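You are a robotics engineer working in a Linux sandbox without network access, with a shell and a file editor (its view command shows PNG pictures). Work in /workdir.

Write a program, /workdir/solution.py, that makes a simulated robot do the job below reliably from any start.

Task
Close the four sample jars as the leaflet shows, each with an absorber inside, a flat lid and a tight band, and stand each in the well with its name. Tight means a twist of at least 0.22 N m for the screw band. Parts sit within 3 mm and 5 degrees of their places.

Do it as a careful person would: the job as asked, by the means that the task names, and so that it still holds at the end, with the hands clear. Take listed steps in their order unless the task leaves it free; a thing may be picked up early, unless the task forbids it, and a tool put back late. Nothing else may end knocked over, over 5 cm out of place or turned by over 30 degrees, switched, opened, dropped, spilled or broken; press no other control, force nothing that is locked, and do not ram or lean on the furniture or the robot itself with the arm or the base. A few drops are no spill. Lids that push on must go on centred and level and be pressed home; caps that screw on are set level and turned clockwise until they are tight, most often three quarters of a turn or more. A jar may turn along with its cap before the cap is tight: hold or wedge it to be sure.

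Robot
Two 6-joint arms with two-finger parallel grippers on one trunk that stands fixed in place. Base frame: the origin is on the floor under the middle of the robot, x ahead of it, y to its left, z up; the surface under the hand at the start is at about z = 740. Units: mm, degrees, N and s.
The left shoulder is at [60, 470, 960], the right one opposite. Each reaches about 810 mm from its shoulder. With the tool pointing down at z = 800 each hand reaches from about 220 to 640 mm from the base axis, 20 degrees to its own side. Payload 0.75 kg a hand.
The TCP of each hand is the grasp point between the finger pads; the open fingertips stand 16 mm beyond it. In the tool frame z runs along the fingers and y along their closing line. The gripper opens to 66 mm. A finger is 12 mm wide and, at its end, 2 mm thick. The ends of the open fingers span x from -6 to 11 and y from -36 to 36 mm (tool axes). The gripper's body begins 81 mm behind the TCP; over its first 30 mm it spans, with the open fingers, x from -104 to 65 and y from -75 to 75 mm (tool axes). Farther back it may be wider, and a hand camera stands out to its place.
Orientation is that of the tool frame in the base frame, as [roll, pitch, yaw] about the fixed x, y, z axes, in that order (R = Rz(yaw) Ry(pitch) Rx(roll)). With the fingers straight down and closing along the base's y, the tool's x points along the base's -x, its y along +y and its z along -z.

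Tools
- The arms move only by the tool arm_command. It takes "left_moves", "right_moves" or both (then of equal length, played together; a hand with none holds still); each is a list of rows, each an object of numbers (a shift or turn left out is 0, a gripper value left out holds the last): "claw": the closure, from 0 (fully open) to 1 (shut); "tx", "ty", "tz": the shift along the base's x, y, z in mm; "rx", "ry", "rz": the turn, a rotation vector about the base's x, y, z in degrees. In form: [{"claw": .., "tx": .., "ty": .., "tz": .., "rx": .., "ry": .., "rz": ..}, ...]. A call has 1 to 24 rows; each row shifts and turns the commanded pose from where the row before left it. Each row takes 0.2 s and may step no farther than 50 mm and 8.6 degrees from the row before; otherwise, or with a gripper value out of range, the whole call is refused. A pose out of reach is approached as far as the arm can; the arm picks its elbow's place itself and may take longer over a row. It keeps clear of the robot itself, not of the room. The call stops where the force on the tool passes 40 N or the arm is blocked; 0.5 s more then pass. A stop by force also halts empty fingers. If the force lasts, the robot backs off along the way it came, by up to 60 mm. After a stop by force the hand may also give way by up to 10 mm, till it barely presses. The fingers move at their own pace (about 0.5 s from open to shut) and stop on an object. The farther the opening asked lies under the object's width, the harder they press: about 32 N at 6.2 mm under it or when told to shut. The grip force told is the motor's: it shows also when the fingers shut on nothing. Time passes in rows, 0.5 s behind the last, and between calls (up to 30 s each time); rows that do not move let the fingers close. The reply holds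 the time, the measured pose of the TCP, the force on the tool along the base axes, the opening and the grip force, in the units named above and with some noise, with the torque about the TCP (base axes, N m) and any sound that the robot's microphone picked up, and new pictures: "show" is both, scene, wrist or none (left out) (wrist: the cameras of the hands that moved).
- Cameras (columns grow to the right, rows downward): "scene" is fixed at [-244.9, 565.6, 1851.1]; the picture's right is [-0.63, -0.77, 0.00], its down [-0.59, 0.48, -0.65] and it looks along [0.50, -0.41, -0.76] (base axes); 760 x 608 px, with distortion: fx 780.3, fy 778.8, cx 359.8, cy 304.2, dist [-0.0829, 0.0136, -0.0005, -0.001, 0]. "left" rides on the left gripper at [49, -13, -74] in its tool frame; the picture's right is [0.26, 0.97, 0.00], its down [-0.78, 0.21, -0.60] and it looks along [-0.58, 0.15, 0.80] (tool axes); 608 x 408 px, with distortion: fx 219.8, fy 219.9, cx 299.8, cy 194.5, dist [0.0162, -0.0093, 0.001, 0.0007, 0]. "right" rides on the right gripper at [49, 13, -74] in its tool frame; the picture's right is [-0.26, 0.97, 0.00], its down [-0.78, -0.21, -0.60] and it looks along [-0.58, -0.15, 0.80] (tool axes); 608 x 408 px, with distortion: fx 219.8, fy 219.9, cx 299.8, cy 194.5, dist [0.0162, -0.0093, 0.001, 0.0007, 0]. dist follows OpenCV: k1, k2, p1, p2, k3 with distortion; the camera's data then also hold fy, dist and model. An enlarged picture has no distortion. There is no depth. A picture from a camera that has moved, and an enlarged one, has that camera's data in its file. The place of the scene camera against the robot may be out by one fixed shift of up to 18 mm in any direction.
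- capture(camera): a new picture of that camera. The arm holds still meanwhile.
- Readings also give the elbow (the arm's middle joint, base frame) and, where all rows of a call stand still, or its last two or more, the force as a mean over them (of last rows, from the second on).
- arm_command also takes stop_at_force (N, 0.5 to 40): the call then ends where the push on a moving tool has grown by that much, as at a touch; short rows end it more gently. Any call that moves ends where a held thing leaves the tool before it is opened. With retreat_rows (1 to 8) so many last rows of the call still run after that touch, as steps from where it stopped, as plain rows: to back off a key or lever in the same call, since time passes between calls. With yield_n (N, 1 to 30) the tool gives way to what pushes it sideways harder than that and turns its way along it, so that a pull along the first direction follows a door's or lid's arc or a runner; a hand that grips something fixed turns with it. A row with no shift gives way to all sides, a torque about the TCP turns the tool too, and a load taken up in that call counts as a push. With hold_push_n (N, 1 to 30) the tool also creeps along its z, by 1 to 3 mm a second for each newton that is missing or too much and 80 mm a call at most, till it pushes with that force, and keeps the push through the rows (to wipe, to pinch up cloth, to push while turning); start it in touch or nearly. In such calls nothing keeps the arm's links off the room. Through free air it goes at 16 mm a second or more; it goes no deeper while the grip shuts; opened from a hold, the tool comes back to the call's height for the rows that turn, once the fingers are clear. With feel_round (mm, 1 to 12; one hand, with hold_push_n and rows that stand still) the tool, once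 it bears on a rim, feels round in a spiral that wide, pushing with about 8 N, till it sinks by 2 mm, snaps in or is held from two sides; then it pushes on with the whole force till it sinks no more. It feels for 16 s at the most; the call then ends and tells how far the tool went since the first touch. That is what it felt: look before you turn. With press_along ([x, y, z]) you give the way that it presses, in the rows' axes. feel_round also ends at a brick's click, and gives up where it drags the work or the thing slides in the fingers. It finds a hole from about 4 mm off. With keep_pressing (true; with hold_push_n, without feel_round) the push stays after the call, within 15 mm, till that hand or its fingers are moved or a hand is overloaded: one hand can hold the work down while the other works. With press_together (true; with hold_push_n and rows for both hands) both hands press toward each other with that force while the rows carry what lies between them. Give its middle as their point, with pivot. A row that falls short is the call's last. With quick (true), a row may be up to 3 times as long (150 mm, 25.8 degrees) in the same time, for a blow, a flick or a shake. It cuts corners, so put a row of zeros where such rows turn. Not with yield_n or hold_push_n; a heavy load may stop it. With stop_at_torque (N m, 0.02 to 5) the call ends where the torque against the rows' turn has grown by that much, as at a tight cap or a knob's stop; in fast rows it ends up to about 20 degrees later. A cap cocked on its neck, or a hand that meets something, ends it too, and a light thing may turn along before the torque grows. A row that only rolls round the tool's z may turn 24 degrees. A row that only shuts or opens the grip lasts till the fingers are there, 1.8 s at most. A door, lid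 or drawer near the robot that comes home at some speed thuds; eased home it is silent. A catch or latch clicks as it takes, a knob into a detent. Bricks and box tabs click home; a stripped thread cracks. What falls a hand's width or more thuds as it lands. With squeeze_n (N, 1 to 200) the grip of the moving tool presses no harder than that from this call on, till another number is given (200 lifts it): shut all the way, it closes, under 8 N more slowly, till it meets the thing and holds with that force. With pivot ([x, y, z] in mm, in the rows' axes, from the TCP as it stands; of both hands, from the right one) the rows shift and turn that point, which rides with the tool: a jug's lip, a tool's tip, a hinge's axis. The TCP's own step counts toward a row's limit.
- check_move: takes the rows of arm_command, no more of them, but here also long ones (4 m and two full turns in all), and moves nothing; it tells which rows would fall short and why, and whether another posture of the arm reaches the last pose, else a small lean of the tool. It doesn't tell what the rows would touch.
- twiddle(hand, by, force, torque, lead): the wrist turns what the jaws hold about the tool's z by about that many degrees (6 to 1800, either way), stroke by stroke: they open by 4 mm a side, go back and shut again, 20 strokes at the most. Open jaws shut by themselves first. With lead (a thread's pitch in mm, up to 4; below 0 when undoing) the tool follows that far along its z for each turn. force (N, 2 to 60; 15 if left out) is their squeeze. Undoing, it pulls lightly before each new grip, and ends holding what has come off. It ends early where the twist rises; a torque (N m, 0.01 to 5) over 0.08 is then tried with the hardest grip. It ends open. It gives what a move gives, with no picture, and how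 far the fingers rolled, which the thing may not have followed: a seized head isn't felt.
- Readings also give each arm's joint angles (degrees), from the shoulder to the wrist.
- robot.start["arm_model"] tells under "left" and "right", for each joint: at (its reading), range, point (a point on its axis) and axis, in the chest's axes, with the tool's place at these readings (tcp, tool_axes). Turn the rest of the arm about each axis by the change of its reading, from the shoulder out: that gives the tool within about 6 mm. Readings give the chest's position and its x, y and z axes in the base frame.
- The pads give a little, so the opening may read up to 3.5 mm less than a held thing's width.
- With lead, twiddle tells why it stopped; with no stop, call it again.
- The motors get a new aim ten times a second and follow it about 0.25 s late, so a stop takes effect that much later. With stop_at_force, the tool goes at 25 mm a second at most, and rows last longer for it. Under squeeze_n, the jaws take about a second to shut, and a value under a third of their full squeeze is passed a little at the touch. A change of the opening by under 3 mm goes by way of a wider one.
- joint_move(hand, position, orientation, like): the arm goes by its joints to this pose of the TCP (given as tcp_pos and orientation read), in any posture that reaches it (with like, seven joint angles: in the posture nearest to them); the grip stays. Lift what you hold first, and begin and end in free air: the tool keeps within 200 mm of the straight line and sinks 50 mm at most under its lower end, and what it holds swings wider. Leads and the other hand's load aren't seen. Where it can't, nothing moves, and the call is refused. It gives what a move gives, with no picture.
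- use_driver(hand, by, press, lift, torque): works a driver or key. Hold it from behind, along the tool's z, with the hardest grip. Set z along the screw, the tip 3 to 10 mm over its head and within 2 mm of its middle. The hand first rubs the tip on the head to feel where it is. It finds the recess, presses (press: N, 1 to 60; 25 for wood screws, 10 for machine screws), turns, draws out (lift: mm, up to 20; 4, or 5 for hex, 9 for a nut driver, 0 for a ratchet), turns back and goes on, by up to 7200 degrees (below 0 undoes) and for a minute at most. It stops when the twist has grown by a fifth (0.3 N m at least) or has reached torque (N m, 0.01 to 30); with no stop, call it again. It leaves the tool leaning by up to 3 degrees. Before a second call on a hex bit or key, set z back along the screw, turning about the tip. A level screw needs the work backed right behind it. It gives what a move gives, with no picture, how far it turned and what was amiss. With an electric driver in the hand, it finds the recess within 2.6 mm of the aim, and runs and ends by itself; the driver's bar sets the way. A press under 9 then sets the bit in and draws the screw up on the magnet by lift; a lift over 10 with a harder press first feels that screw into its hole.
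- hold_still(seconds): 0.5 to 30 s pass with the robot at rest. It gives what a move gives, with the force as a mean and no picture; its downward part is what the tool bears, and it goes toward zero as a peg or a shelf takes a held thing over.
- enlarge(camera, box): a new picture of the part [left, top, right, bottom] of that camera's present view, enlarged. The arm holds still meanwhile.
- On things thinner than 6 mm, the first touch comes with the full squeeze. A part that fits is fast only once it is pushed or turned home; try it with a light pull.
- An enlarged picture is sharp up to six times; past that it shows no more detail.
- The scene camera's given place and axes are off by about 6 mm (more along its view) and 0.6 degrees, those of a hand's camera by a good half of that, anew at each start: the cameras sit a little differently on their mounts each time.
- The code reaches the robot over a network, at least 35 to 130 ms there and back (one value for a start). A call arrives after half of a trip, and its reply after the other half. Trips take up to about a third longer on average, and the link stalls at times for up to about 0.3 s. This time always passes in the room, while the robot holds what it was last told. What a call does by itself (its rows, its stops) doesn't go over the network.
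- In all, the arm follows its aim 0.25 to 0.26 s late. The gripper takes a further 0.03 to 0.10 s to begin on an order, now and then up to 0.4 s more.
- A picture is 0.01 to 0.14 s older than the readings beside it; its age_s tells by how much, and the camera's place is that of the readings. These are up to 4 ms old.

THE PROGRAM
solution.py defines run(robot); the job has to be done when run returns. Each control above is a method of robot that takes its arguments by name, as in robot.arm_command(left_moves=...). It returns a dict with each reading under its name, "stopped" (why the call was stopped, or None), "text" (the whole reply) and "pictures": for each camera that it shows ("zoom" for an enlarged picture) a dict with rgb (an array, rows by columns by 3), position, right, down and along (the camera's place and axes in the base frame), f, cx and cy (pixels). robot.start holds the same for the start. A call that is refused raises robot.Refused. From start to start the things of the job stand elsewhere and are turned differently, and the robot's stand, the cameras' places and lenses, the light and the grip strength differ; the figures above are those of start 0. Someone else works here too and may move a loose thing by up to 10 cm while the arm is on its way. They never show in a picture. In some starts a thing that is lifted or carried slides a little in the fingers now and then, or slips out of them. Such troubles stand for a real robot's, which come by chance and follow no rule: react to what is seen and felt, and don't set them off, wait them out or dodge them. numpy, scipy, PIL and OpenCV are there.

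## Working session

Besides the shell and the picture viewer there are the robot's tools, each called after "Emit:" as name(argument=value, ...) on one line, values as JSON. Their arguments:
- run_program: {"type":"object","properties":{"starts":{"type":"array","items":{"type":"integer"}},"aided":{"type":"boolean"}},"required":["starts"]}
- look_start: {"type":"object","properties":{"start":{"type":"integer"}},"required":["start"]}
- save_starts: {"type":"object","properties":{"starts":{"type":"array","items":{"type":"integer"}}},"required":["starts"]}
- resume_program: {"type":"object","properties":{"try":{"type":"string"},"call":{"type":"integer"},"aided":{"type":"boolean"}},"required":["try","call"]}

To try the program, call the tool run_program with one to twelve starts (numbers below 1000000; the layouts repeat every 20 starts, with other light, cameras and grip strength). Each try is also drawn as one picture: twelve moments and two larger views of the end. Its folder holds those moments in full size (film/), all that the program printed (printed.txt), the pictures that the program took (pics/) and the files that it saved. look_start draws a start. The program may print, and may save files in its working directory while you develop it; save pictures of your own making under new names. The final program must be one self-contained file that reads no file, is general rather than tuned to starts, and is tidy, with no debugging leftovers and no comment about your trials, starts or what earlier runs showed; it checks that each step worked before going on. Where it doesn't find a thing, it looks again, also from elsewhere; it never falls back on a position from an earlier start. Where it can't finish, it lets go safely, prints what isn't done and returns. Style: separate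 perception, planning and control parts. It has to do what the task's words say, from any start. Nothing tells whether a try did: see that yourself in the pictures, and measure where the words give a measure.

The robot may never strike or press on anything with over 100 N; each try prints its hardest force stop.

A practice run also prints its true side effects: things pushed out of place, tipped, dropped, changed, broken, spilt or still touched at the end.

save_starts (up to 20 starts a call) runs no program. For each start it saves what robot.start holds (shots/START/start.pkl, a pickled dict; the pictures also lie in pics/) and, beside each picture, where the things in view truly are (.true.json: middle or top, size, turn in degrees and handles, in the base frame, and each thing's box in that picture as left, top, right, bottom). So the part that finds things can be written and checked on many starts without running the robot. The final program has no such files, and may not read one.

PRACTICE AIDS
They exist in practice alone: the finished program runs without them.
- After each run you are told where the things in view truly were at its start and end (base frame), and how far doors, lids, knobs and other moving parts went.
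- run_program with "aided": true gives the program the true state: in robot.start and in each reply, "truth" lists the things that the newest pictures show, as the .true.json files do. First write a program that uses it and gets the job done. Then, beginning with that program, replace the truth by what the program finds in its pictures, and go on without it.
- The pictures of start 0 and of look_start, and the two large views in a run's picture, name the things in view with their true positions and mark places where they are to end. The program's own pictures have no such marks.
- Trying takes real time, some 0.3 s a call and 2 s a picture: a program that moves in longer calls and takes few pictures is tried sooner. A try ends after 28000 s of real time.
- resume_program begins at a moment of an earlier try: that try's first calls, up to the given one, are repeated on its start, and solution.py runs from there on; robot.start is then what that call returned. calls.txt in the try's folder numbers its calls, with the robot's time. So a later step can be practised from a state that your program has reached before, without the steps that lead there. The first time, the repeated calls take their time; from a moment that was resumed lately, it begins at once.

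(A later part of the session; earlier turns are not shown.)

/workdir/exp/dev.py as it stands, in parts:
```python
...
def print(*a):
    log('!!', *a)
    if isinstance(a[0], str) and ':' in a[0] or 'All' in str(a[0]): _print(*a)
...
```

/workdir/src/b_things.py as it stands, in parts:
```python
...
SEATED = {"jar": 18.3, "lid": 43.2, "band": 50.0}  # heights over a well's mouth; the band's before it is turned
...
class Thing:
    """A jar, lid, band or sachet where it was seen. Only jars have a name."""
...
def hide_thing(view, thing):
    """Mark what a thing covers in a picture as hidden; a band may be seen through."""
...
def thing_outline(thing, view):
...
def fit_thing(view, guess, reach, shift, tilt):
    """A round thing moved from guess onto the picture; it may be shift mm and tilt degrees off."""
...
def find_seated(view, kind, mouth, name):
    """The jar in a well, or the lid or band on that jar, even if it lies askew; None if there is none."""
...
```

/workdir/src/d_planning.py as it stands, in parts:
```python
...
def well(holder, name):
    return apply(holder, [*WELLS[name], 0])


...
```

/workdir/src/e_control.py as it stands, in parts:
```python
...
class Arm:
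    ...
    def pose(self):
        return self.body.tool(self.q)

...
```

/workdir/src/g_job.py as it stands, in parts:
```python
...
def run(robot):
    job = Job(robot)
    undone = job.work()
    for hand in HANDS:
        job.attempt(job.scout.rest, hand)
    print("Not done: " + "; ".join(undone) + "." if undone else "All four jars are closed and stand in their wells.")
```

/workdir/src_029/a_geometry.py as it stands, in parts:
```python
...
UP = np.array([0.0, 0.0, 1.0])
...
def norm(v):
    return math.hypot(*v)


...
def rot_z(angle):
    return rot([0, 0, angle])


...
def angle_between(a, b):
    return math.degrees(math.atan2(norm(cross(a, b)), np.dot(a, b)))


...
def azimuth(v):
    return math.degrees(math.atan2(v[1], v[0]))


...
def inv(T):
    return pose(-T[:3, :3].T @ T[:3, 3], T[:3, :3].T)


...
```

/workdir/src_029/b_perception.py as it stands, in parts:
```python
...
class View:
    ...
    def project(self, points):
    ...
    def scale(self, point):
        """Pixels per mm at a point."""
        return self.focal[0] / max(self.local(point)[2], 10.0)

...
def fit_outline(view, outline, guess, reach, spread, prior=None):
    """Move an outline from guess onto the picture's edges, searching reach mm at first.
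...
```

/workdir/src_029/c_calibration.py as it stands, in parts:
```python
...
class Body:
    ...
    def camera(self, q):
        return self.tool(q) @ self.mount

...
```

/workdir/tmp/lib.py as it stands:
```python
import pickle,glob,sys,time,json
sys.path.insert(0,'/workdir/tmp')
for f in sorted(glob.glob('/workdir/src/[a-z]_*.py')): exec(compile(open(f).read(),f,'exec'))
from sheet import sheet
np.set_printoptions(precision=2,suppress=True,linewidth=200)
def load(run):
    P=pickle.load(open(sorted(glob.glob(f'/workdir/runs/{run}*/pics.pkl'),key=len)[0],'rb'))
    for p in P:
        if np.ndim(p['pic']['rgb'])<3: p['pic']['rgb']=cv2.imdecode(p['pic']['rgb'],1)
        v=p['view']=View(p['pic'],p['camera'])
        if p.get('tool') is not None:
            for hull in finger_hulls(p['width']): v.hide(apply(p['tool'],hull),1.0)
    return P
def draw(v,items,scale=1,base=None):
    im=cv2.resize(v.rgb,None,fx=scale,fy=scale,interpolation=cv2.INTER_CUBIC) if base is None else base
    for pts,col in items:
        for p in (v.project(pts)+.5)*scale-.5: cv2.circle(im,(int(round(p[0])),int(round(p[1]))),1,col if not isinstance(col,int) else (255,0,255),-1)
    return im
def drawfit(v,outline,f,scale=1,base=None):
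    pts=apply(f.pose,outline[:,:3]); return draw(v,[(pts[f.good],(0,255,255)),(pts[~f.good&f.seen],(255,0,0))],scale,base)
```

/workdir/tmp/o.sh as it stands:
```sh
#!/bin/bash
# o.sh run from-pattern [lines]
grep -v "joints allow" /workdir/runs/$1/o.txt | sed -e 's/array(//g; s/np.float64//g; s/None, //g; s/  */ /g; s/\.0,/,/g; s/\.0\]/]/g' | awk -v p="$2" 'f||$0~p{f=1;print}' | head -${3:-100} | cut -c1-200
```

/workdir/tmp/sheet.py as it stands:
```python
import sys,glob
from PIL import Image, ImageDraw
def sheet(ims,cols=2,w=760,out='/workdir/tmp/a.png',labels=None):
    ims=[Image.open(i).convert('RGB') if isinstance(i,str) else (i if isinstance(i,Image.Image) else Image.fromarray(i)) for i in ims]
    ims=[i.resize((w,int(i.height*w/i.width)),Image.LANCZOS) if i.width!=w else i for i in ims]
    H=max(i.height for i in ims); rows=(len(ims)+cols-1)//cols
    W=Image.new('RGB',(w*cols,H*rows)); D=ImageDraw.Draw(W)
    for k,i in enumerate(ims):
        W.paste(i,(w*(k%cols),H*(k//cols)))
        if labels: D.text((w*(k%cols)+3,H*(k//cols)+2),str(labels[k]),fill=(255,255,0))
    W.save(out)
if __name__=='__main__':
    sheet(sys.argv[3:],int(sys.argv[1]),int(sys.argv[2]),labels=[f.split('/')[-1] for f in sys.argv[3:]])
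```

View /workdir/tmp/a.png

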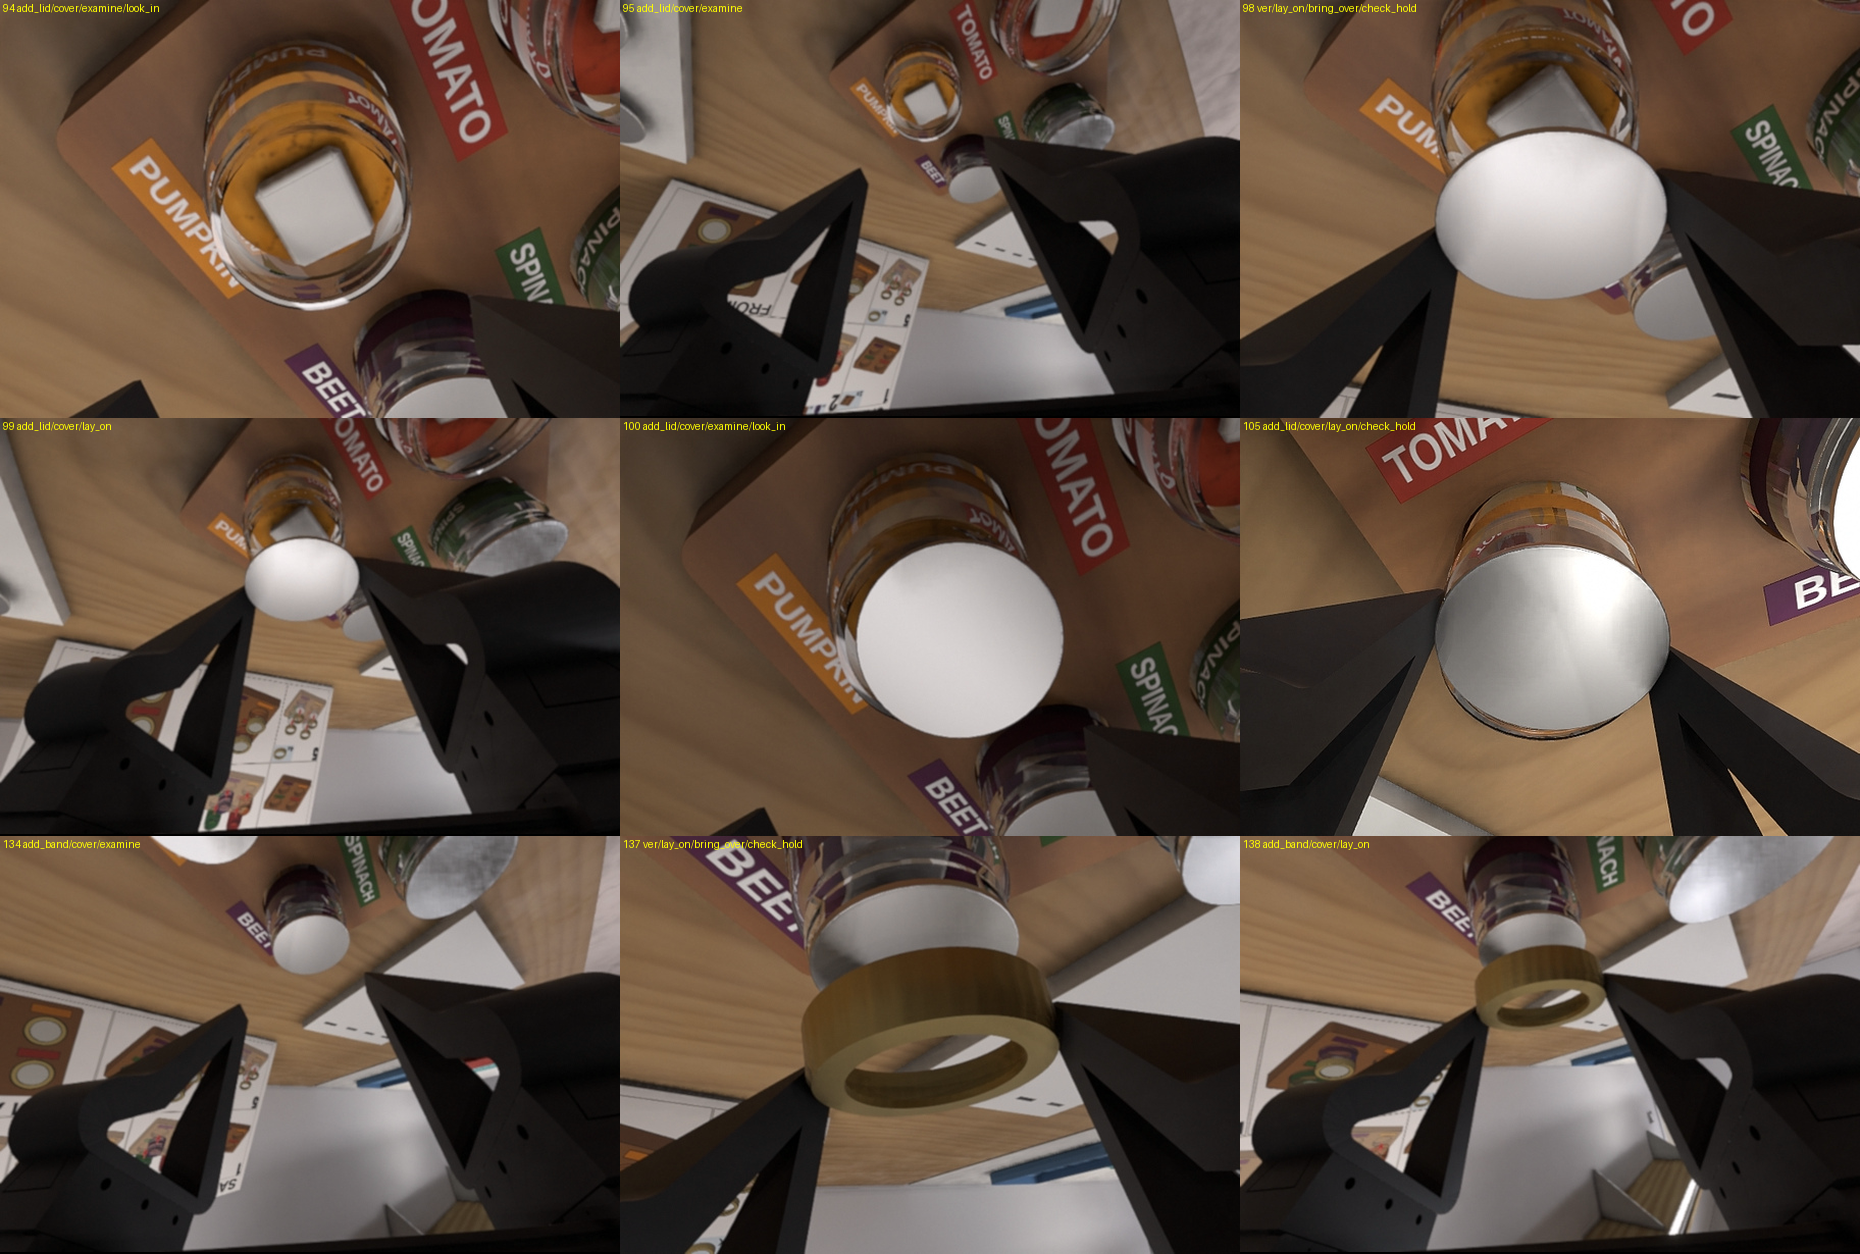

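```bash
cd /workdir/tmp; cat > t10.py <<'EOF'
from lib import *
from multiprocessing import Pool
def tr(truth,kind,pos):
    c=[k for k in truth if k['name'].endswith(kind)]
    k=min(c,key=lambda k:norm(np.array(k['centre'])-pos),default=None)
    return None if k is None or norm(np.array(k['centre'][:2])-pos[:2])>20 else k
def one(run):
    P=load(run); out=[]; last=None; lastjar={}
    for i,p in enumerate(P):
        if p['tag'].endswith('examine/look_in'): last=i
        if 'release' in p and p['release']['kind'] in('lid','band'):
            r=p['release']; h=P[i-1]; kind=r['kind']; under={'lid':'jar','band':'lid'}[kind]
            if not h['tag'].endswith('check_hold'): continue
            v=h['view']
            held=Thing(kind,h['tool']@inv(r['tool'])@r['held'])
            J=tr(h['truth'],' jar',held.position)
            if J is None: continue
            name=J['name'].split()[0]
            A,B=tr(h['truth'],kind,held.position),tr(h['truth'],under,held.position-[0,0,20])
            A2,B2=tr(r['truth'],kind,r['held'][:3,3]),tr(r['truth'],under,r['held'][:3,3]-[0,0,10])
            if A is None or B is None or A is B: continue
            mouth=well(r['holder'],name)
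            ex=find_seated(P[last]['view'],under,mouth,name)
            hide_thing(v,held)
            guess=ex or Thing(under,pose(mouth+SEATED[under]*UP),name if under=='jar' else None)
            t=fit_thing(v,guess,2.5,(3,3,0.05 if under=='jar' else 2),0.05 if under=='jar' else 0.2)
            true=(np.array(A['centre'])-B['centre'])[:2]
            b=azimuth(held.position-[60,470 if p['hand']=='left' else -470,0]); Rz=rot_z(-b)[:2,:2]
            nan=np.full(2,np.nan)
            e1=Rz@((held.position-ex.position)[:2]-true) if ex else nan
            e2=Rz@((held.position-r['held'][:3,3])[:2]-true)
            e3=Rz@((held.position-t.position)[:2]-true)
            mv=Rz@((r['held'][:3,3]-held.position)[:2]-(np.array(A2['centre'])-A['centre'])[:2]) if A2 else nan
            out.append((run[-3:],i,p['hand'],kind,angle_between(h['tool'][:3,2],-UP),e1,e2,e3,mv,t.quality,ex.quality if ex else 0,t.position[2]-guess.position[2]))
    return out
if __name__=='__main__':
    R=sum(Pool(4).map(one,[f'032_start{s}' for s in (100,101,102,103,104,106,107,108)]),[])
    pickle.dump(R,open('t10.pkl','wb'))
    for hand in('right','left'):
        for kind in('lid','band'):
            S=[r for r in R if r[2]==hand and r[3]==kind]
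            print(hand,kind,len(S))
            if hand=='right':
                for r in S: print('  ',r[0],r[1],'lean %.0f'%r[4],'ex',r[5].round(1),'run',r[6].round(1),'same',r[7].round(1),'move',r[8].round(1),'q %.2f %.2f dz %.1f'%r[9:])
            M=np.array([np.r_[r[5],r[6],r[7],r[8]] for r in S]); print('  med',np.nanmedian(M,0),'\n  sd',np.nanstd(M,0))
EOF
nproc; time python t10.py
```

```text
2
right lid 30
   100 89 lean 17 ex [-0.4 -0.1] run [ 0.4 -0.4] same [ 1.1 -0.6] move [0.4 0.9] q 0.37 0.71 dz -0.0
   100 97 lean 5 ex [ 0.8 -0.5] run [ 1.1 -0.5] same [-0.9 -0.7] move [0.2 0.1] q 0.35 0.82 dz -0.0
   100 112 lean 34 ex [ 0.9 -0.1] run [ 0.2 -0.2] same [ 1.2 -0.1] move [0.7 0.7] q 0.56 0.65 dz -0.0
   101 76 lean 40 ex [-1.5  0.3] run [-1.6  0.4] same [-0.8  0.5] move [ 0.2 -0.2] q 0.73 0.74 dz -0.0
   101 84 lean 34 ex [ 1.1 -0.3] run [ 1.2 -0.1] same [1.  0.1] move [ 0.2 -0.3] q 0.66 0.77 dz -0.0
   101 99 lean 17 ex [-3.7  0.6] run [-2.8  1. ] same [-3.5  1.1] move [-0.  -0.7] q 0.28 0.65 dz -0.0
   101 129 lean 22 ex [-0.8 -0. ] run [-0.5  0.2] same [-1.3  0.8] move [-0.4 -0.6] q 0.36 0.83 dz -0.0
   102 81 lean 22 ex [0.8 0.3] run [1.  0.1] same [0.3 0.9] move [ 0.3 -0.7] q 0.34 0.73 dz -0.0
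   102 89 lean 16 ex [-0.7 -0.4] run [-1.1 -0.2] same [-0.3 -0.1] move [ 0.2 -0.3] q 0.39 0.74 dz 0.0
   102 97 lean 4 ex [-2.5  0.4] run [-2.7  0.5] same [-2.5  1.1] move [ 0.5 -0.5] q 0.37 0.80 dz -0.0
   102 108 lean 33 ex [-1.   0.8] run [-1.3  1.2] same [-0.3  0.8] move [-0.1 -0.8] q 0.58 0.74 dz 0.0
   103 90 lean 33 ex [-0.2 -0.5] run [-0.8 -1.1] same [-0.4 -0.4] move [-0.1  0.6] q 0.55 0.73 dz 0.0
   103 98 lean 27 ex [ 0.6 -0.2] run [ 0.2 -0.1] same [ 0.7 -0.1] move [-0.2  0.1] q 0.37 0.66 dz 0.0
   103 106 lean 16 ex [1.1 0.4] run [0.9 0.1] same [0.6 0.5] move [-0.9 -0.1] q 0.32 0.75 dz 0.0
   103 114 lean 10 ex [ 0.5 -0.2] run [ 0.4 -0.5] same [ 0.3 -0.2] move [ 0.  -0.4] q 0.26 0.76 dz 0.0
   104 110 lean 33 ex [2.6 1.2] run [2.4 1.1] same [-0.6  1.2] move [ 0.7 -0.4] q 0.28 0.93 dz 0.0
   104 130 lean 17 ex [nan nan] run [0.3 1.9] same [2.6 1.6] move [-0.  -0.5] q 0.20 0.00 dz -0.0
   104 145 lean 4 ex [ 0.  -0.2] run [ 0.4 -0.3] same [-0.7  0.4] move [ 0.1 -0.5] q 0.36 0.72 dz 0.0
   106 91 lean 34 ex [-0.9 -0.2] run [-1.1 -0.2] same [-1.1  0.1] move [ 0.3 -0.3] q 0.50 0.70 dz 0.0
   106 99 lean 27 ex [ 0.9 -0.1] run [ 0.2 -0.2] same [-0.1 -0.2] move [-0.2  0.2] q 0.37 0.74 dz -0.0
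   106 107 lean 16 ex [1.3 0.3] run [1.6 0.2] same [0.1 0.7] move [-0.2 -0.5] q 0.32 0.72 dz -0.0
   106 115 lean 10 ex [1.  0.3] run [0.5 0.6] same [0.6 0.2] move [-0.5 -0.6] q 0.28 0.71 dz 0.0
   107 89 lean 35 ex [-2.8  0.8] run [-2.8  0.6] same [-2.8  1. ] move [ 0.6 -0.8] q 0.50 0.64 dz 0.0
   107 97 lean 24 ex [ 0.4 -0.1] run [ 1.7 -0. ] same [ 0.6 -0.2] move [ 0.5 -0.1] q 0.43 0.76 dz 0.0
   107 105 lean 18 ex [ 0.7 -0.7] run [ 0.7 -0.5] same [ 0.5 -0.7] move [0.2 1.1] q 0.46 0.79 dz -0.0
   107 113 lean 6 ex [ 0.4 -0.6] run [ 0.3 -0.5] same [-0.8 -0.5] move [1.1 0.1] q 0.49 0.79 dz 0.0
   108 88 lean 34 ex [-0.5  0. ] run [-0.6  0.1] same [-0.   0.3] move [-0.3 -0.6] q 0.81 0.81 dz 0.0
   108 96 lean 23 ex [ 0.7 -0.2] run [ 0.8 -0. ] same [1.2 0.1] move [-0.4 -0.9] q 0.53 0.79 dz -0.0
   108 104 lean 17 ex [0.  0.2] run [0.4 0.3] same [0.5 0.5] move [0.4 0.3] q 0.41 0.83 dz -0.0
   108 112 lean 5 ex [ 1.1 -0.2] run [1.1 0.2] same [-1.   0.3] move [-0.6 -1. ] q 0.36 0.82 dz -0.0
  med [ 0.42 -0.07  0.33  0.05 -0.05  0.21  0.12 -0.38] 
  sd [1.32 0.44 1.29 0.6  1.24 0.61 0.42 0.53]
right band 22
   100 182 lean 13 ex [-1.   0.4] run [-2.3 -0.1] same [-0.6  0.2] move [0.9 0.4] q 0.88 0.92 dz -0.1
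   101 138 lean 39 ex [0.5 0.1] run [0.7 0.4] same [0.7 0.2] move [0.2 0.2] q 0.92 0.97 dz 0.1
   101 146 lean 34 ex [0.3 0.1] run [0.6 1.7] same [0.4 0.3] move [-0.2 -0.4] q 0.88 0.94 dz 0.1
   101 166 lean 16 ex [-0.8  0.5] run [-0.2  0.3] same [-0.2  0.5] move [ 0.2 -0.3] q 0.91 0.93 dz 0.3
   102 114 lean 33 ex [ 1.6 -0. ] run [ 2.1 -0.1] same [1.2 0. ] move [-0.7 -0.3] q 0.90 0.95 dz 0.0
   102 137 lean 11 ex [-0.1  0.1] run [-0.5  0. ] same [-0.1  0.1] move [ 0.5 -0. ] q 0.89 0.90 dz -0.0
   102 152 lean 1 ex [-0.6  1.2] run [-0.1  1.4] same [0.1 1.1] move [-0.8  0.3] q 0.80 0.94 dz 0.2
   103 123 lean 34 ex [-0.5 -0.6] run [ 0.2 -0.1] same [-0.1 -0.4] move [-0.2  0.1] q 0.93 0.98 dz 0.2
   103 139 lean 16 ex [-0.4 -0. ] run [-0.1  0.1] same [-0.3  0.1] move [ 0.1 -0.1] q 0.94 0.96 dz 0.4
   103 147 lean 15 ex [-1.2  0.7] run [-1.5  0.6] same [-1.   0.7] move [ 0.2 -0.1] q 0.91 0.97 dz 0.2
   104 166 lean 34 ex [2.  1.3] run [2.4 1.3] same [1.4 0.8] move [0.2 0.2] q 0.40 0.98 dz -0.3
   104 174 lean 17 ex [-0.6 -0.1] run [-0.3 -0.3] same [-0.9 -0.2] move [0.3 0.3] q 0.94 0.94 dz 0.4
   104 182 lean 4 ex [-1.2  0.3] run [-0.9 -1. ] same [-0.6  0.3] move [0.  0.6] q 0.95 0.96 dz -1.4
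   106 132 lean 28 ex [-0.1  0.1] run [ 1.6 -0.2] same [0.1 0.5] move [-0.2 -0.3] q 0.96 0.99 dz 0.4
   106 152 lean 17 ex [ 0.  -0.8] run [ 0.2 -0.9] same [-0.4 -0.6] move [0.4 0.1] q 0.89 0.95 dz 0.5
   106 160 lean 4 ex [ 0.5 -0.2] run [-0.1 -0.1] same [-0.1 -0.4] move [0.1 0.1] q 0.64 0.94 dz 0.6
   107 122 lean 32 ex [-0.3 -0.5] run [-0.5 -0.8] same [-0.2 -0.4] move [-0.4  0.3] q 0.94 0.97 dz 0.2
   107 145 lean 15 ex [ 0.  -0.2] run [-0.2 -0.3] same [ 0.5 -0.3] move [-0.6 -0.3] q 0.95 0.92 dz -0.2
   107 190 lean 5 ex [-0.   0.5] run [-0.   0.1] same [-0.1  0.7] move [ 0.  -0.1] q 0.94 0.96 dz -0.4
   108 121 lean 35 ex [ 0. -0.] run [ 0.2 -0.2] same [0.1 0.1] move [-0.2  0.2] q 0.95 0.99 dz 0.0
   108 129 lean 28 ex [0.4 0.2] run [ 0.1 -0.4] same [0.5 0.3] move [-0.1  0.4] q 0.89 0.98 dz -0.0
   108 137 lean 21 ex [-1.  -0.6] run [-0.6 -0.1] same [-0.6 -0.4] move [-0.2 -0.5] q 0.96 0.95 dz 0.0
  med [-0.09  0.06 -0.08 -0.08 -0.09  0.15  0.03  0.1 ] 
  sd [0.79 0.52 1.02 0.68 0.59 0.43 0.39 0.28]
left lid 17
  med [  nan   nan -0.21  0.55 -1.03  0.78 -0.16 -0.11] 
  sd [ nan  nan 1.3  2.42 0.77 1.38 0.37 0.35]
left band 20
  med [  nan   nan -0.51  0.1  -0.26 -0.2   0.41 -0.1 ] 
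  sd [ nan  nan 1.86 1.35 1.39 1.14 1.24 0.72]/workdir/tmp/t10.py:45: RuntimeWarning: All-NaN slice encountered
  M=np.array([np.r_[r[5],r[6],r[7],r[8]] for r in S]); print('  med',np.nanmedian(M,0),'\n  sd',np.nanstd(M,0))
numpy/lib/_nanfunctions_impl.py:2015: RuntimeWarning: Degrees of freedom <= 0 for slice.
  var = nanvar(a, axis=axis, dtype=dtype, out=out, ddof=ddof,

real	0m26.495s
user	0m43.863s
sys	0m5.462s
```

```bash
cd /workdir/tmp; cat > t11.py <<'EOF'
from lib import *
ims=[];labs=[]
for run,i in (('101',94),('102',92),('107',84),('104',105),('108',83),('103',85)):
    P=load('032_start'+run)
    while not P[i]['tag'].endswith('look_in'): i-=1
    p=P[i]; v=p['view']
    J=min([k for k in p['truth'] if k['name'].endswith(' jar')],key=lambda k:norm(np.array(k['centre'][:2])-p['target'][:2])); name=J['name'].split()[0]
    t=find_seated(v,'jar',p['target']-34*UP,name)
    o=thing_outline(t,v); f=fit_outline(v,o,t.pose,1.0,[.01]*6)
    im=drawfit(v,o,f,2)
    c=((v.project(t.position+5*UP))*2).astype(int); h=int(50*v.scale(t.position)*2*0.9)
    im=np.pad(im,((h,h),(h,h),(0,0)))[c[1]:c[1]+2*h,c[0]:c[0]+2*h]
    ims.append(im); labs.append(f"{run} {i} q{t.quality:.2f} elev {90-angle_between(v.camera[:3,3]-t.position,UP):.0f} {v.rgb.shape}")
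sheet(ims,3,640,labels=labs)
EOF
python t11.py
```

```text
(no output)
```

View /workdir/tmp/a.png

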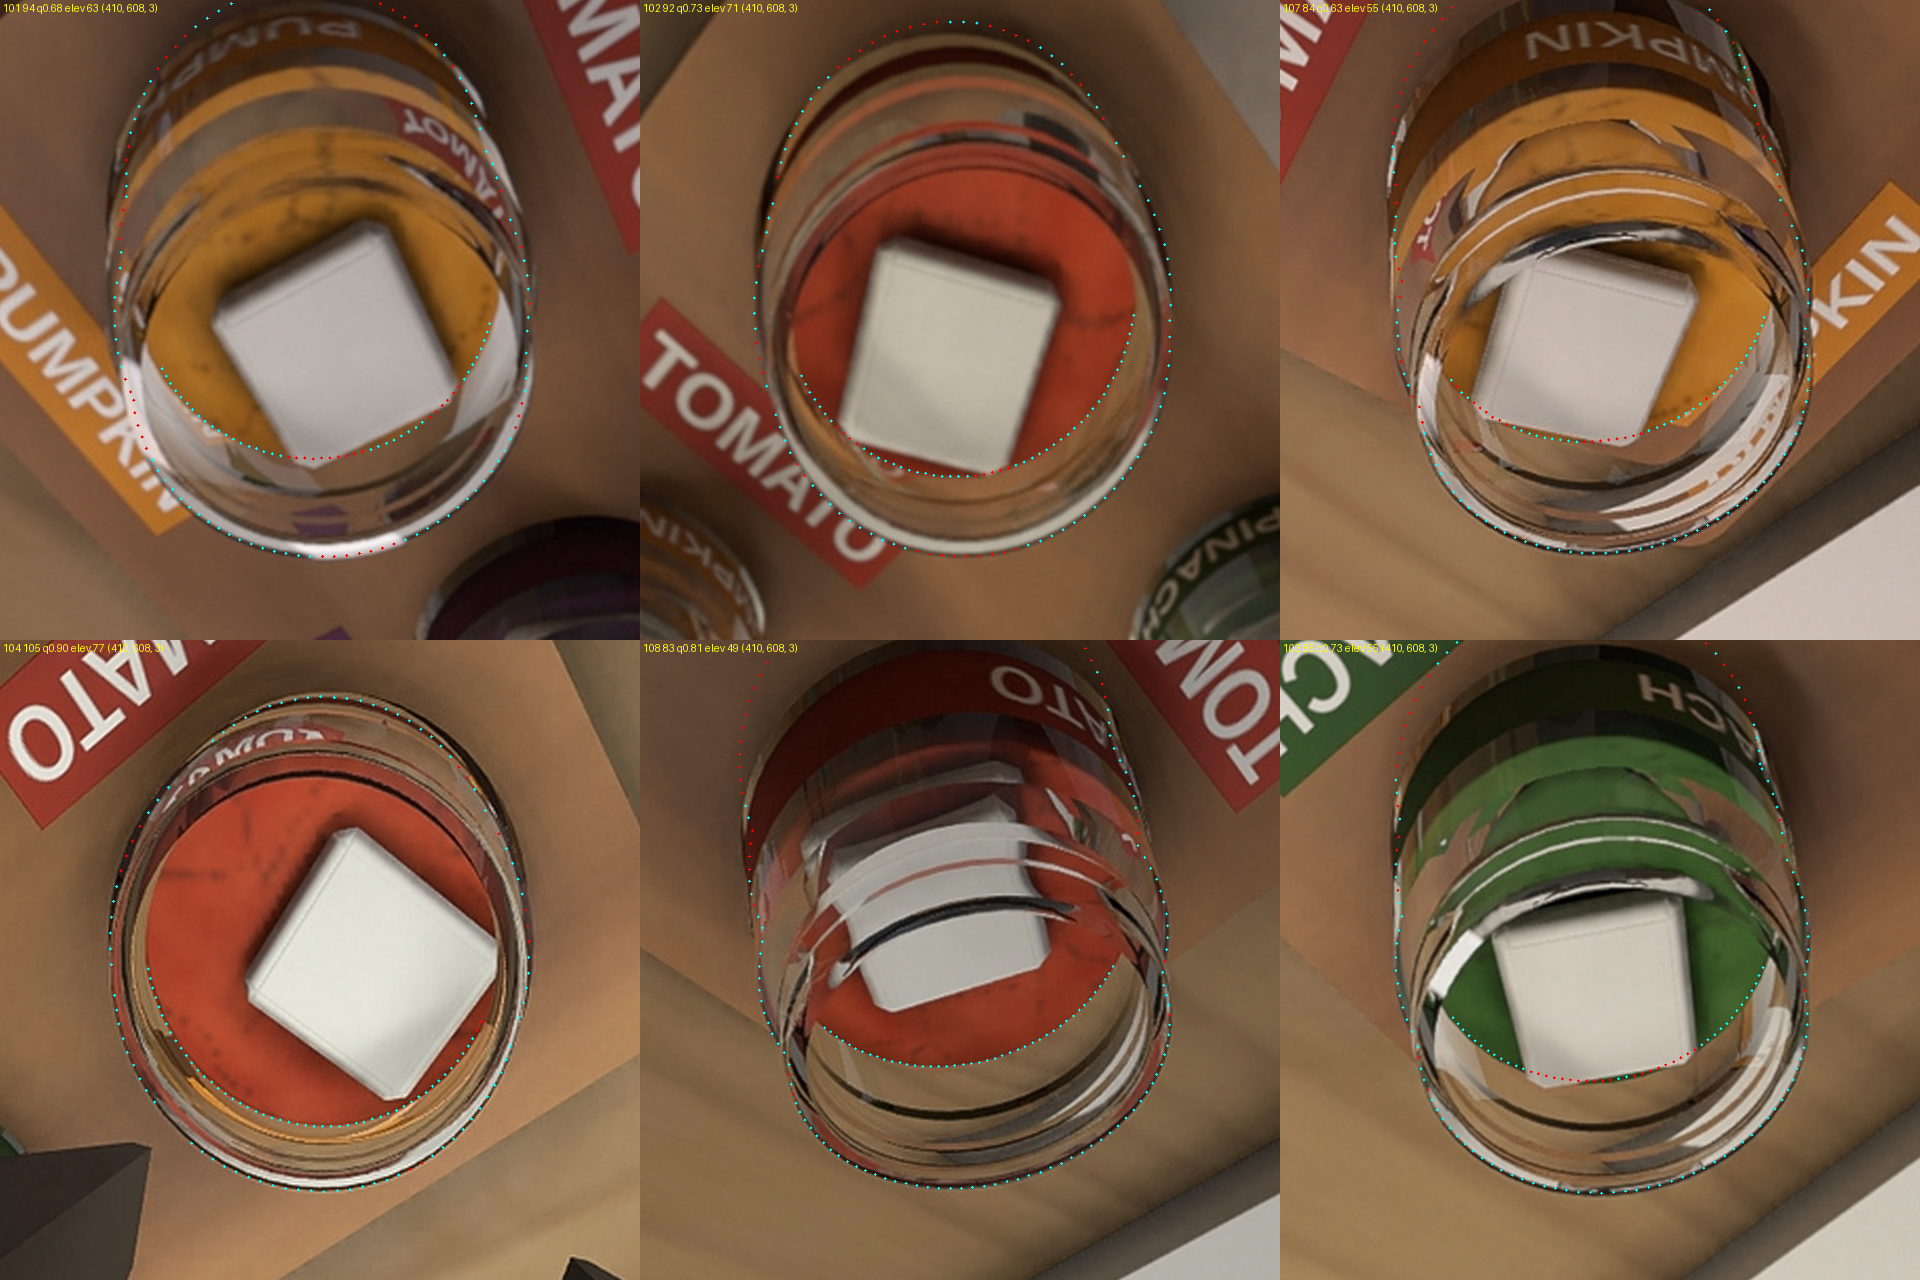

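```bash
cd /workdir; for s in 101 102 107; do echo == $s; tmp/o.sh 032_start$s "===== add_lid" 400 | awk '/===== add_band/{exit} {print}' | grep -E "=====|holder|seated|refit|RELEASE" | cut -c1-150 | awk '/RELEASE left/{skip=1} {print}' | head -48; done | cut -c1-140 | sed -e "s/'tilt', //; s/'q', /q/" | head -120
```

```text
== 101
===== add_lid ['beet'] call 350 real 570 cpu 32
 holder ([416.4, 80.8, 767.3]), 70.1, 74, (0.81)) TRUE ([411, 80, 753], 70, 0)
 seated ('jar', 'beet', [466.6, 112.1, 785.6]), 0, q0.73) TRUE ([460, 110, 779], -104, 0)
 refit ('lid', [ 611.2, -254.2, 771.4]), 0.5, q0.97) moved [-0.5 0.1 1.6] TRUE ([606, -255, 766], -88, 0)
 refit ('lid', [466.5, 111.1, 831.1]), 0.3, q0.93) moved [ 0.4 -0.3 0.6] TRUE ([461, 110, 827], -118, 0)
 holder None TRUE ([411, 80, 753], 70, 0)
 RELEASE right lid [466.78, 112.12, 818.02] tilt 1.0 TRUE ([461, 111, 814], -118, 1) ([461, 110, 779], -105, 1) [0, 1, 35]
 holder ([416.4, 80.8, 768.2]), 70.2, 74, (0.81)) TRUE ([411, 80, 753], 70, 0)
 seated ('lid', [465.1, 113.4, 811.4]), 0.2, q0.96) TRUE ([460, 112, 807], -119, 0)
===== add_lid ['spinach'] call 382 real 610 cpu 33
 holder ([416.1, 80.7, 767.8]), 70.3, 65, (0.84)) TRUE ([411, 80, 753], 70, 0)
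 seated ('jar', 'spinach', [381.9, 140.9, 786.1]), 0, q0.76) TRUE ([378, 140, 779], -147, 0)
 refit ('lid', [ 614.2, -343.7, 771.9]), 0.3, q0.77) moved [-0.6 -0.3 1.5] TRUE ([610, -344, 766], -88, 0)
 refit ('lid', [380.7, 141.7, 835.4]), 0.3, q0.99) moved [-0.1 -0.3 -0.1] TRUE ([376, 140, 832], -1, 1)
 holder None TRUE ([411, 80, 753], 70, 0)
 RELEASE right lid [382.05, 140.7, 816.76] tilt 0.7 TRUE ([377, 139, 813], -1, 0) ([379, 140, 779], -150, 0) [-2, -1, 34]
 holder ([416.7, 80.6, 767.9]), 70.3, 70, (0.83)) TRUE ([411, 80, 753], 70, 0)
 seated ('lid', [377.3, 144.6, 812.6]), 9.2, q0.92) TRUE ([372, 143, 809], -1, 9)
 holder ([415.2, 81.4, 766.9]), 70.2, 96, (0.85)) TRUE ([411, 80, 753], 70, 0)
 seated ('lid', [376.9, 144.6, 810.5]), 8.5, q0.99) TRUE ([372, 143, 809], -1, 9)
 refit ('lid', [376.7, 144.4, 811.4]), 9.4, q0.96) moved [-0.1 -0.3 0.9] TRUE ([372, 143, 809], -1, 9)
 refit ('lid', [377.9, 146.4, 822.5]), 9.3, q0.95) moved [0.9 0.3 1. ] TRUE ([373, 145, 821], -1, 10)
 holder None TRUE ([411, 80, 753], 70, 0)
 RELEASE left lid [380.77, 141.52, 814.71] tilt 0.5 TRUE ([376, 140, 812], -1, 1) ([378, 141, 779], -148, 0) [-2, -1, 33]
 holder ([415.1, 81.4, 766.8]), 70.2, 102, (0.79)) TRUE ([411, 80, 753], 70, 0)
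 seated ('lid', [382.2, 143.1, 809.1]), 0.1, q1.0) TRUE ([378, 142, 807], -2, 0)
===== add_lid ['pumpkin'] call 450 real 694 cpu 37
 holder ([416.3, 80.5, 768.1]), 70.1, 161, (0.85)) TRUE ([411, 80, 753], 70, 0)
 seated ('jar', 'pumpkin', [436.5, 27.8, 780.9]), 0, q0.63) TRUE ([429, 24, 779], -23, 0)
 refit ('lid', [ 518.7, -169.1, 771.4]), 0.2, q0.96) moved [-0.2 -0.4 1.9] TRUE ([514, -170, 766], -88, 0)
 refit ('lid', [436.9, 28.3, 833.7]), 0.4, q0.93) moved [ 0.3 -0.4 -0.6] TRUE ([432, 27, 830], -72, 0)
 holder ([416.2, 80.3, 768.1]), 70.1, 103, (0.88)) TRUE ([411, 80, 753], 70, 0)
 RELEASE right lid [436.4, 26.85, 817.18] tilt 0.6 TRUE ([431, 26, 813], -72, 0) ([430, 24, 779], -25, 1) [1, 2, 34]
 holder ([416.2, 80.2, 768.2]), 70.1, 161, (0.87)) TRUE ([411, 80, 753], 70, 0)
 seated ('lid', [431.8, 30.2, 812.6]), 7.9, q0.93) TRUE ([427, 29, 809], -72, 8)
 holder ([416.2, 81.8, 767.6]), 70.3, 90, (0.75)) TRUE ([411, 80, 753], 70, 0)
 seated ('lid', [432.5, 30.4, 810.8]), 7.1, q0.95) TRUE ([427, 29, 809], -72, 8)
 refit ('lid', [432.3, 31. , 810.8]), 7.1, q0.95) moved [-0.2 0.5 -0. ] TRUE ([427, 29, 809], -72, 8)
 refit ('lid', [433.4, 30.8, 819.1]), 6.8, q0.89) moved [ 1.1 -0.2 0.6] TRUE ([427, 29, 817], -71, 8)
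 holder ([416.2, 82.1, 767.1]), 70.2, 80, (0.92)) TRUE ([411, 80, 753], 70, 0)
 RELEASE left lid [436.72, 29.56, 815.57] tilt 0.4 TRUE ([431, 28, 814], -72, 8) ([429, 25, 779], -23, 0) [2, 3, 35]
 holder ([416.3, 82.1, 767.2]), 70.3, 93, (0.74)) TRUE ([411, 80, 753], 70, 0)
 seated ('lid', [436.8, 29.4, 811.1]), 4.3, q0.98) TRUE ([431, 28, 809], -71, 4)
 refit ('lid', [436.7, 29.9, 811.6]), 3.8, q0.93) moved [-0. 0.5 0.5] TRUE ([431, 28, 809], -71, 4)
 refit ('lid', [436.9, 30.4, 820.4]), 4.8, q0.91) moved [-0. 0.3 0.5] TRUE ([431, 28, 818], -71, 5)
 holder ([416.8, 82.7, 767. ]), 70.2, 69, (0.82)) TRUE ([411, 80, 753], 70, 0)
 RELEASE left lid [436.92, 29.77, 816.87] tilt 0.8 TRUE ([432, 27, 814], -71, 5) ([429, 24, 779], -26, 0) [3, 3, 35]
 holder ([416.2, 81.8, 766.9]), 70.2, 99, (0.77)) TRUE ([411, 80, 753], 70, 0)
== 102
===== add_lid ['beet'] call 368 real 610 cpu 38
 holder None TRUE ([369, 69, 753], 92, 0)
 seated ('lid', [404.2, 116.6, 806.8]), 0.1, q0.7) TRUE ([492, -154, 766], -88, 0)
===== add_lid ['spinach'] call 371 real 614 cpu 39
 holder ([370.8, 70.1, 765.3]), 92.2, 80, (0.84)) TRUE ([369, 69, 753], 92, 0)
 seated ('jar', 'spinach', [316. , 112.7, 783.6]), 0, q0.71) TRUE ([315, 113, 779], 179, 0)
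 refit ('lid', [ 586.2, -147.2, 771.3]), 0.1, q0.96) moved [-0.4 -0.7 2.1] TRUE ([581, -151, 766], -88, 0)
 refit ('lid', [316. , 111.5, 829.6]), 0.1, q0.96) moved [-0.2 -0. 0.4] TRUE ([315, 111, 828], -58, 0)
 holder None TRUE ([369, 69, 753], 92, 0)
 RELEASE right lid [315.71, 112.54, 812.78] tilt 0.6 TRUE ([314, 112, 811], -58, 1) ([315, 113, 779], 180, 0) [-1, -1, 32]
 holder ([371.4, 69.9, 765.2]), 92.1, 85, (0.83)) TRUE ([369, 69, 753], 92, 0)
 seated ('lid', [316.7, 113.4, 807.7]), 0.2, q0.89) TRUE ([315, 113, 807], -58, 0)
===== add_lid ['pumpkin'] call 404 real 656 cpu 41
 holder ([371. , 70.3, 765.3]), 92.1, 128, (0.74)) TRUE ([369, 69, 753], 92, 0)
 seated ('jar', 'pumpkin', [408.7, 27.4, 783.6]), 0, q0.7) TRUE ([406, 25, 779], 79, 0)
 refit ('lid', [ 593.6, -324.4, 771.5]), 0.2, q0.97) moved [-0.5 0. 1.7] TRUE ([586, -329, 766], -88, 0)
 refit ('lid', [409.5, 29.4, 831.9]), 0.5, q0.96) moved [0.4 1.2 1.3] TRUE ([407, 28, 830], -44, 1)
 holder ([371.1, 70. , 765.6]), 92, 115, (0.87)) TRUE ([369, 69, 753], 92, 0)
 RELEASE right lid [408.92, 27.41, 813.31] tilt 0.1 TRUE ([406, 26, 811], -43, 0) ([406, 25, 779], 79, 0) [0, 1, 32]
 holder ([371.2, 70.4, 765.3]), 92.1, 134, (0.74)) TRUE ([369, 69, 753], 92, 0)
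 seated ('lid', [407.7, 27.2, 809.1]), 0.1, q0.92) TRUE ([405, 25, 807], -47, 0)
===== add_lid ['tomato'] call 434 real 690 cpu 44
 holder ([371.2, 70. , 765.4]), 92.2, 151, (0.87)) TRUE ([369, 69, 753], 92, 0)
 seated ('jar', 'tomato', [320.7, 24.4, 780.1]), 0.2, q0.81) TRUE ([317, 22, 779], -107, 0)
 refit ('lid', [ 497.4, -150.7, 769.2]), 0, q0.98) moved [ 0.1 -0.1 1. ] TRUE ([492, -154, 766], -88, 0)
 refit ('lid', [321.2, 25.3, 830.7]), 0.1, q0.92) moved [-0.2 0.1 1.1] TRUE ([319, 25, 829], -58, 1)
 holder ([371.5, 69.5, 765.5]), 92.1, 114, (0.84)) TRUE ([369, 69, 753], 92, 0)
 RELEASE right lid [320.91, 24.46, 812.45] tilt 0.5 TRUE ([318, 24, 811], -58, 1) ([317, 22, 779], -108, 0) [1, 2, 32]
 holder ([371.3, 69.9, 765.4]), 92.1, 144, (0.85)) TRUE ([369, 69, 753], 92, 0)
 seated ('lid', [321.2, 25.7, 810.5]), 5.2, q0.97) TRUE ([319, 25, 809], -61, 5)
 holder ([371.7, 70.8, 766.1]), 92.3, 118, (0.96)) TRUE ([369, 69, 753], 92, 0)
 seated ('lid', [322.8, 25.9, 808.7]), 0.1, q0.97) TRUE ([319, 25, 809], -61, 5)
===== <lambda> [] call 474 real 744 cpu 47
pic 102 t=808 call=477 look_at_holder
 holder ([371.1, 69.8, 765.2]), 92.1, 137, (0.84)) TRUE ([369, 69, 753], 92, 0)
== 107
===== add_lid ['pumpkin'] call 409 real 654 cpu 43
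 holder ([363.3, 81.4, 767.2]), -169.9, 70, (0.84)) TRUE ([357, 82, 753], -170, 0)
 seated ('jar', 'pumpkin', [404.8, 127.2, 782.6]), 0.2, q0.64) TRUE ([397, 125, 779], -67, 0)
 refit ('lid', [ 607.5, -180.5, 769.7]), 0.2, q0.98) moved [-0.9 -0.4 2. ] TRUE ([603, -179, 766], -112, 0)
 refit ('lid', [406.7, 131.1, 835.1]), 0.8, q0.96) moved [0.2 0.4 0.3] TRUE ([401, 131, 832], -112, 1)
 holder None TRUE ([357, 82, 753], -170, 0)
 RELEASE right lid [404.7, 127.26, 814.7] tilt 0.3 TRUE ([398, 127, 812], -112, 0) ([397, 125, 779], -67, 0) [1, 2, 33]
 holder ([363. , 81.1, 767.4]), -169.7, 75, (0.84)) TRUE ([357, 82, 753], -170, 0)
 seated ('lid', [403.2, 124.8, 809.7]), 0, q0.93) TRUE ([397, 124, 807], -111, 0)
===== add_lid ['beet'] call 442 real 697 cpu 45
 holder ([362.3, 82. , 766.9]), -169.9, 163, (0.87)) TRUE ([357, 82, 753], -170, 0)
 seated ('jar', 'beet', [311.3, 108.1, 785.2]), 0, q0.71) TRUE ([306, 108, 779], 71, 0)
 refit ('lid', [ 525.4, -146.8, 769. ]), 0.4, q1.0) moved [-0.1 0.1 2. ] TRUE ([520, -147, 766], -112, 0)
 refit ('lid', [311.1, 109.3, 833.4]), 0.3, q0.96) moved [-0.7 0.2 0. ] TRUE ([305, 108, 831], -81, 0)
 holder ([362.6, 81.7, 767.2]), -170, 96, (0.93)) TRUE ([357, 82, 753], -170, 0)
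 RELEASE right lid [311.39, 107.77, 814.42] tilt 0.8 TRUE ([305, 106, 812], -81, 0) ([306, 108, 779], 70, 0) [-1, -2, 33]
 holder ([362.3, 82. , 766.9]), -169.9, 169, (0.87)) TRUE ([357, 82, 753], -170, 0)
 seated ('lid', [312.3, 109.2, 809.8]), 0.1, q0.94) TRUE ([306, 108, 807], -81, 0)
===== add_lid ['tomato'] call 475 real 736 cpu 46
 holder ([362.3, 80.8, 766.8]), -169.7, 73, (0.94)) TRUE ([357, 82, 753], -170, 0)
 seated ('jar', 'tomato', [417.1, 36.9, 785.1]), 0, q0.78) TRUE ([412, 37, 779], 108, 0)
 refit ('lid', [ 574.8, -263.2, 769.5]), 0.3, q0.99) moved [-0.1 -0.2 1.9] TRUE ([570, -262, 766], -112, 0)
 refit ('lid', [420.1, 42.1, 833.4]), 0.6, q0.96) moved [0.9 3. 0.2] TRUE ([414, 42, 831], -75, 0)
 holder None TRUE ([357, 82, 753], -170, 0)
 RELEASE right lid [417.35, 36.81, 813.02] tilt 0.4 TRUE ([412, 36, 810], -75, 0) ([412, 37, 779], 108, 0) [0, -1, 31]
 holder ([362.3, 81.2, 766.9]), -169.7, 72, (0.9)) TRUE ([357, 82, 753], -170, 0)
 seated ('lid', [417.4, 37.2, 809.3]), 0.1, q0.95) TRUE ([412, 37, 807], -75, 0)
===== add_lid ['spinach'] call 513 real 781 cpu 48
 holder ([362.3, 82. , 767. ]), -170, 128, (0.85)) TRUE ([357, 82, 753], -170, 0)
 seated ('jar', 'spinach', [326.5, 22.6, 785.3]), 0, q0.79) TRUE ([322, 22, 779], 113, 0)
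 refit ('lid', [ 541.6, -345.7, 769. ]), 0.2, q0.97) moved [0. 0. 1.4] TRUE ([537, -345, 766], -112, 0)
 refit ('lid', [328.2, 24.7, 832.6]), 0.3, q0.96) moved [-0.4 0.1 0.6] TRUE ([323, 24, 830], -67, 0)
 holder ([362.4, 81.9, 767. ]), -170, 100, (0.85)) TRUE ([357, 82, 753], -170, 0)
 RELEASE right lid [326.7, 22.64, 815.2] tilt 0.3 TRUE ([321, 21, 813], -67, 0) ([322, 22, 779], 113, 0) [-1, -1, 34]
```

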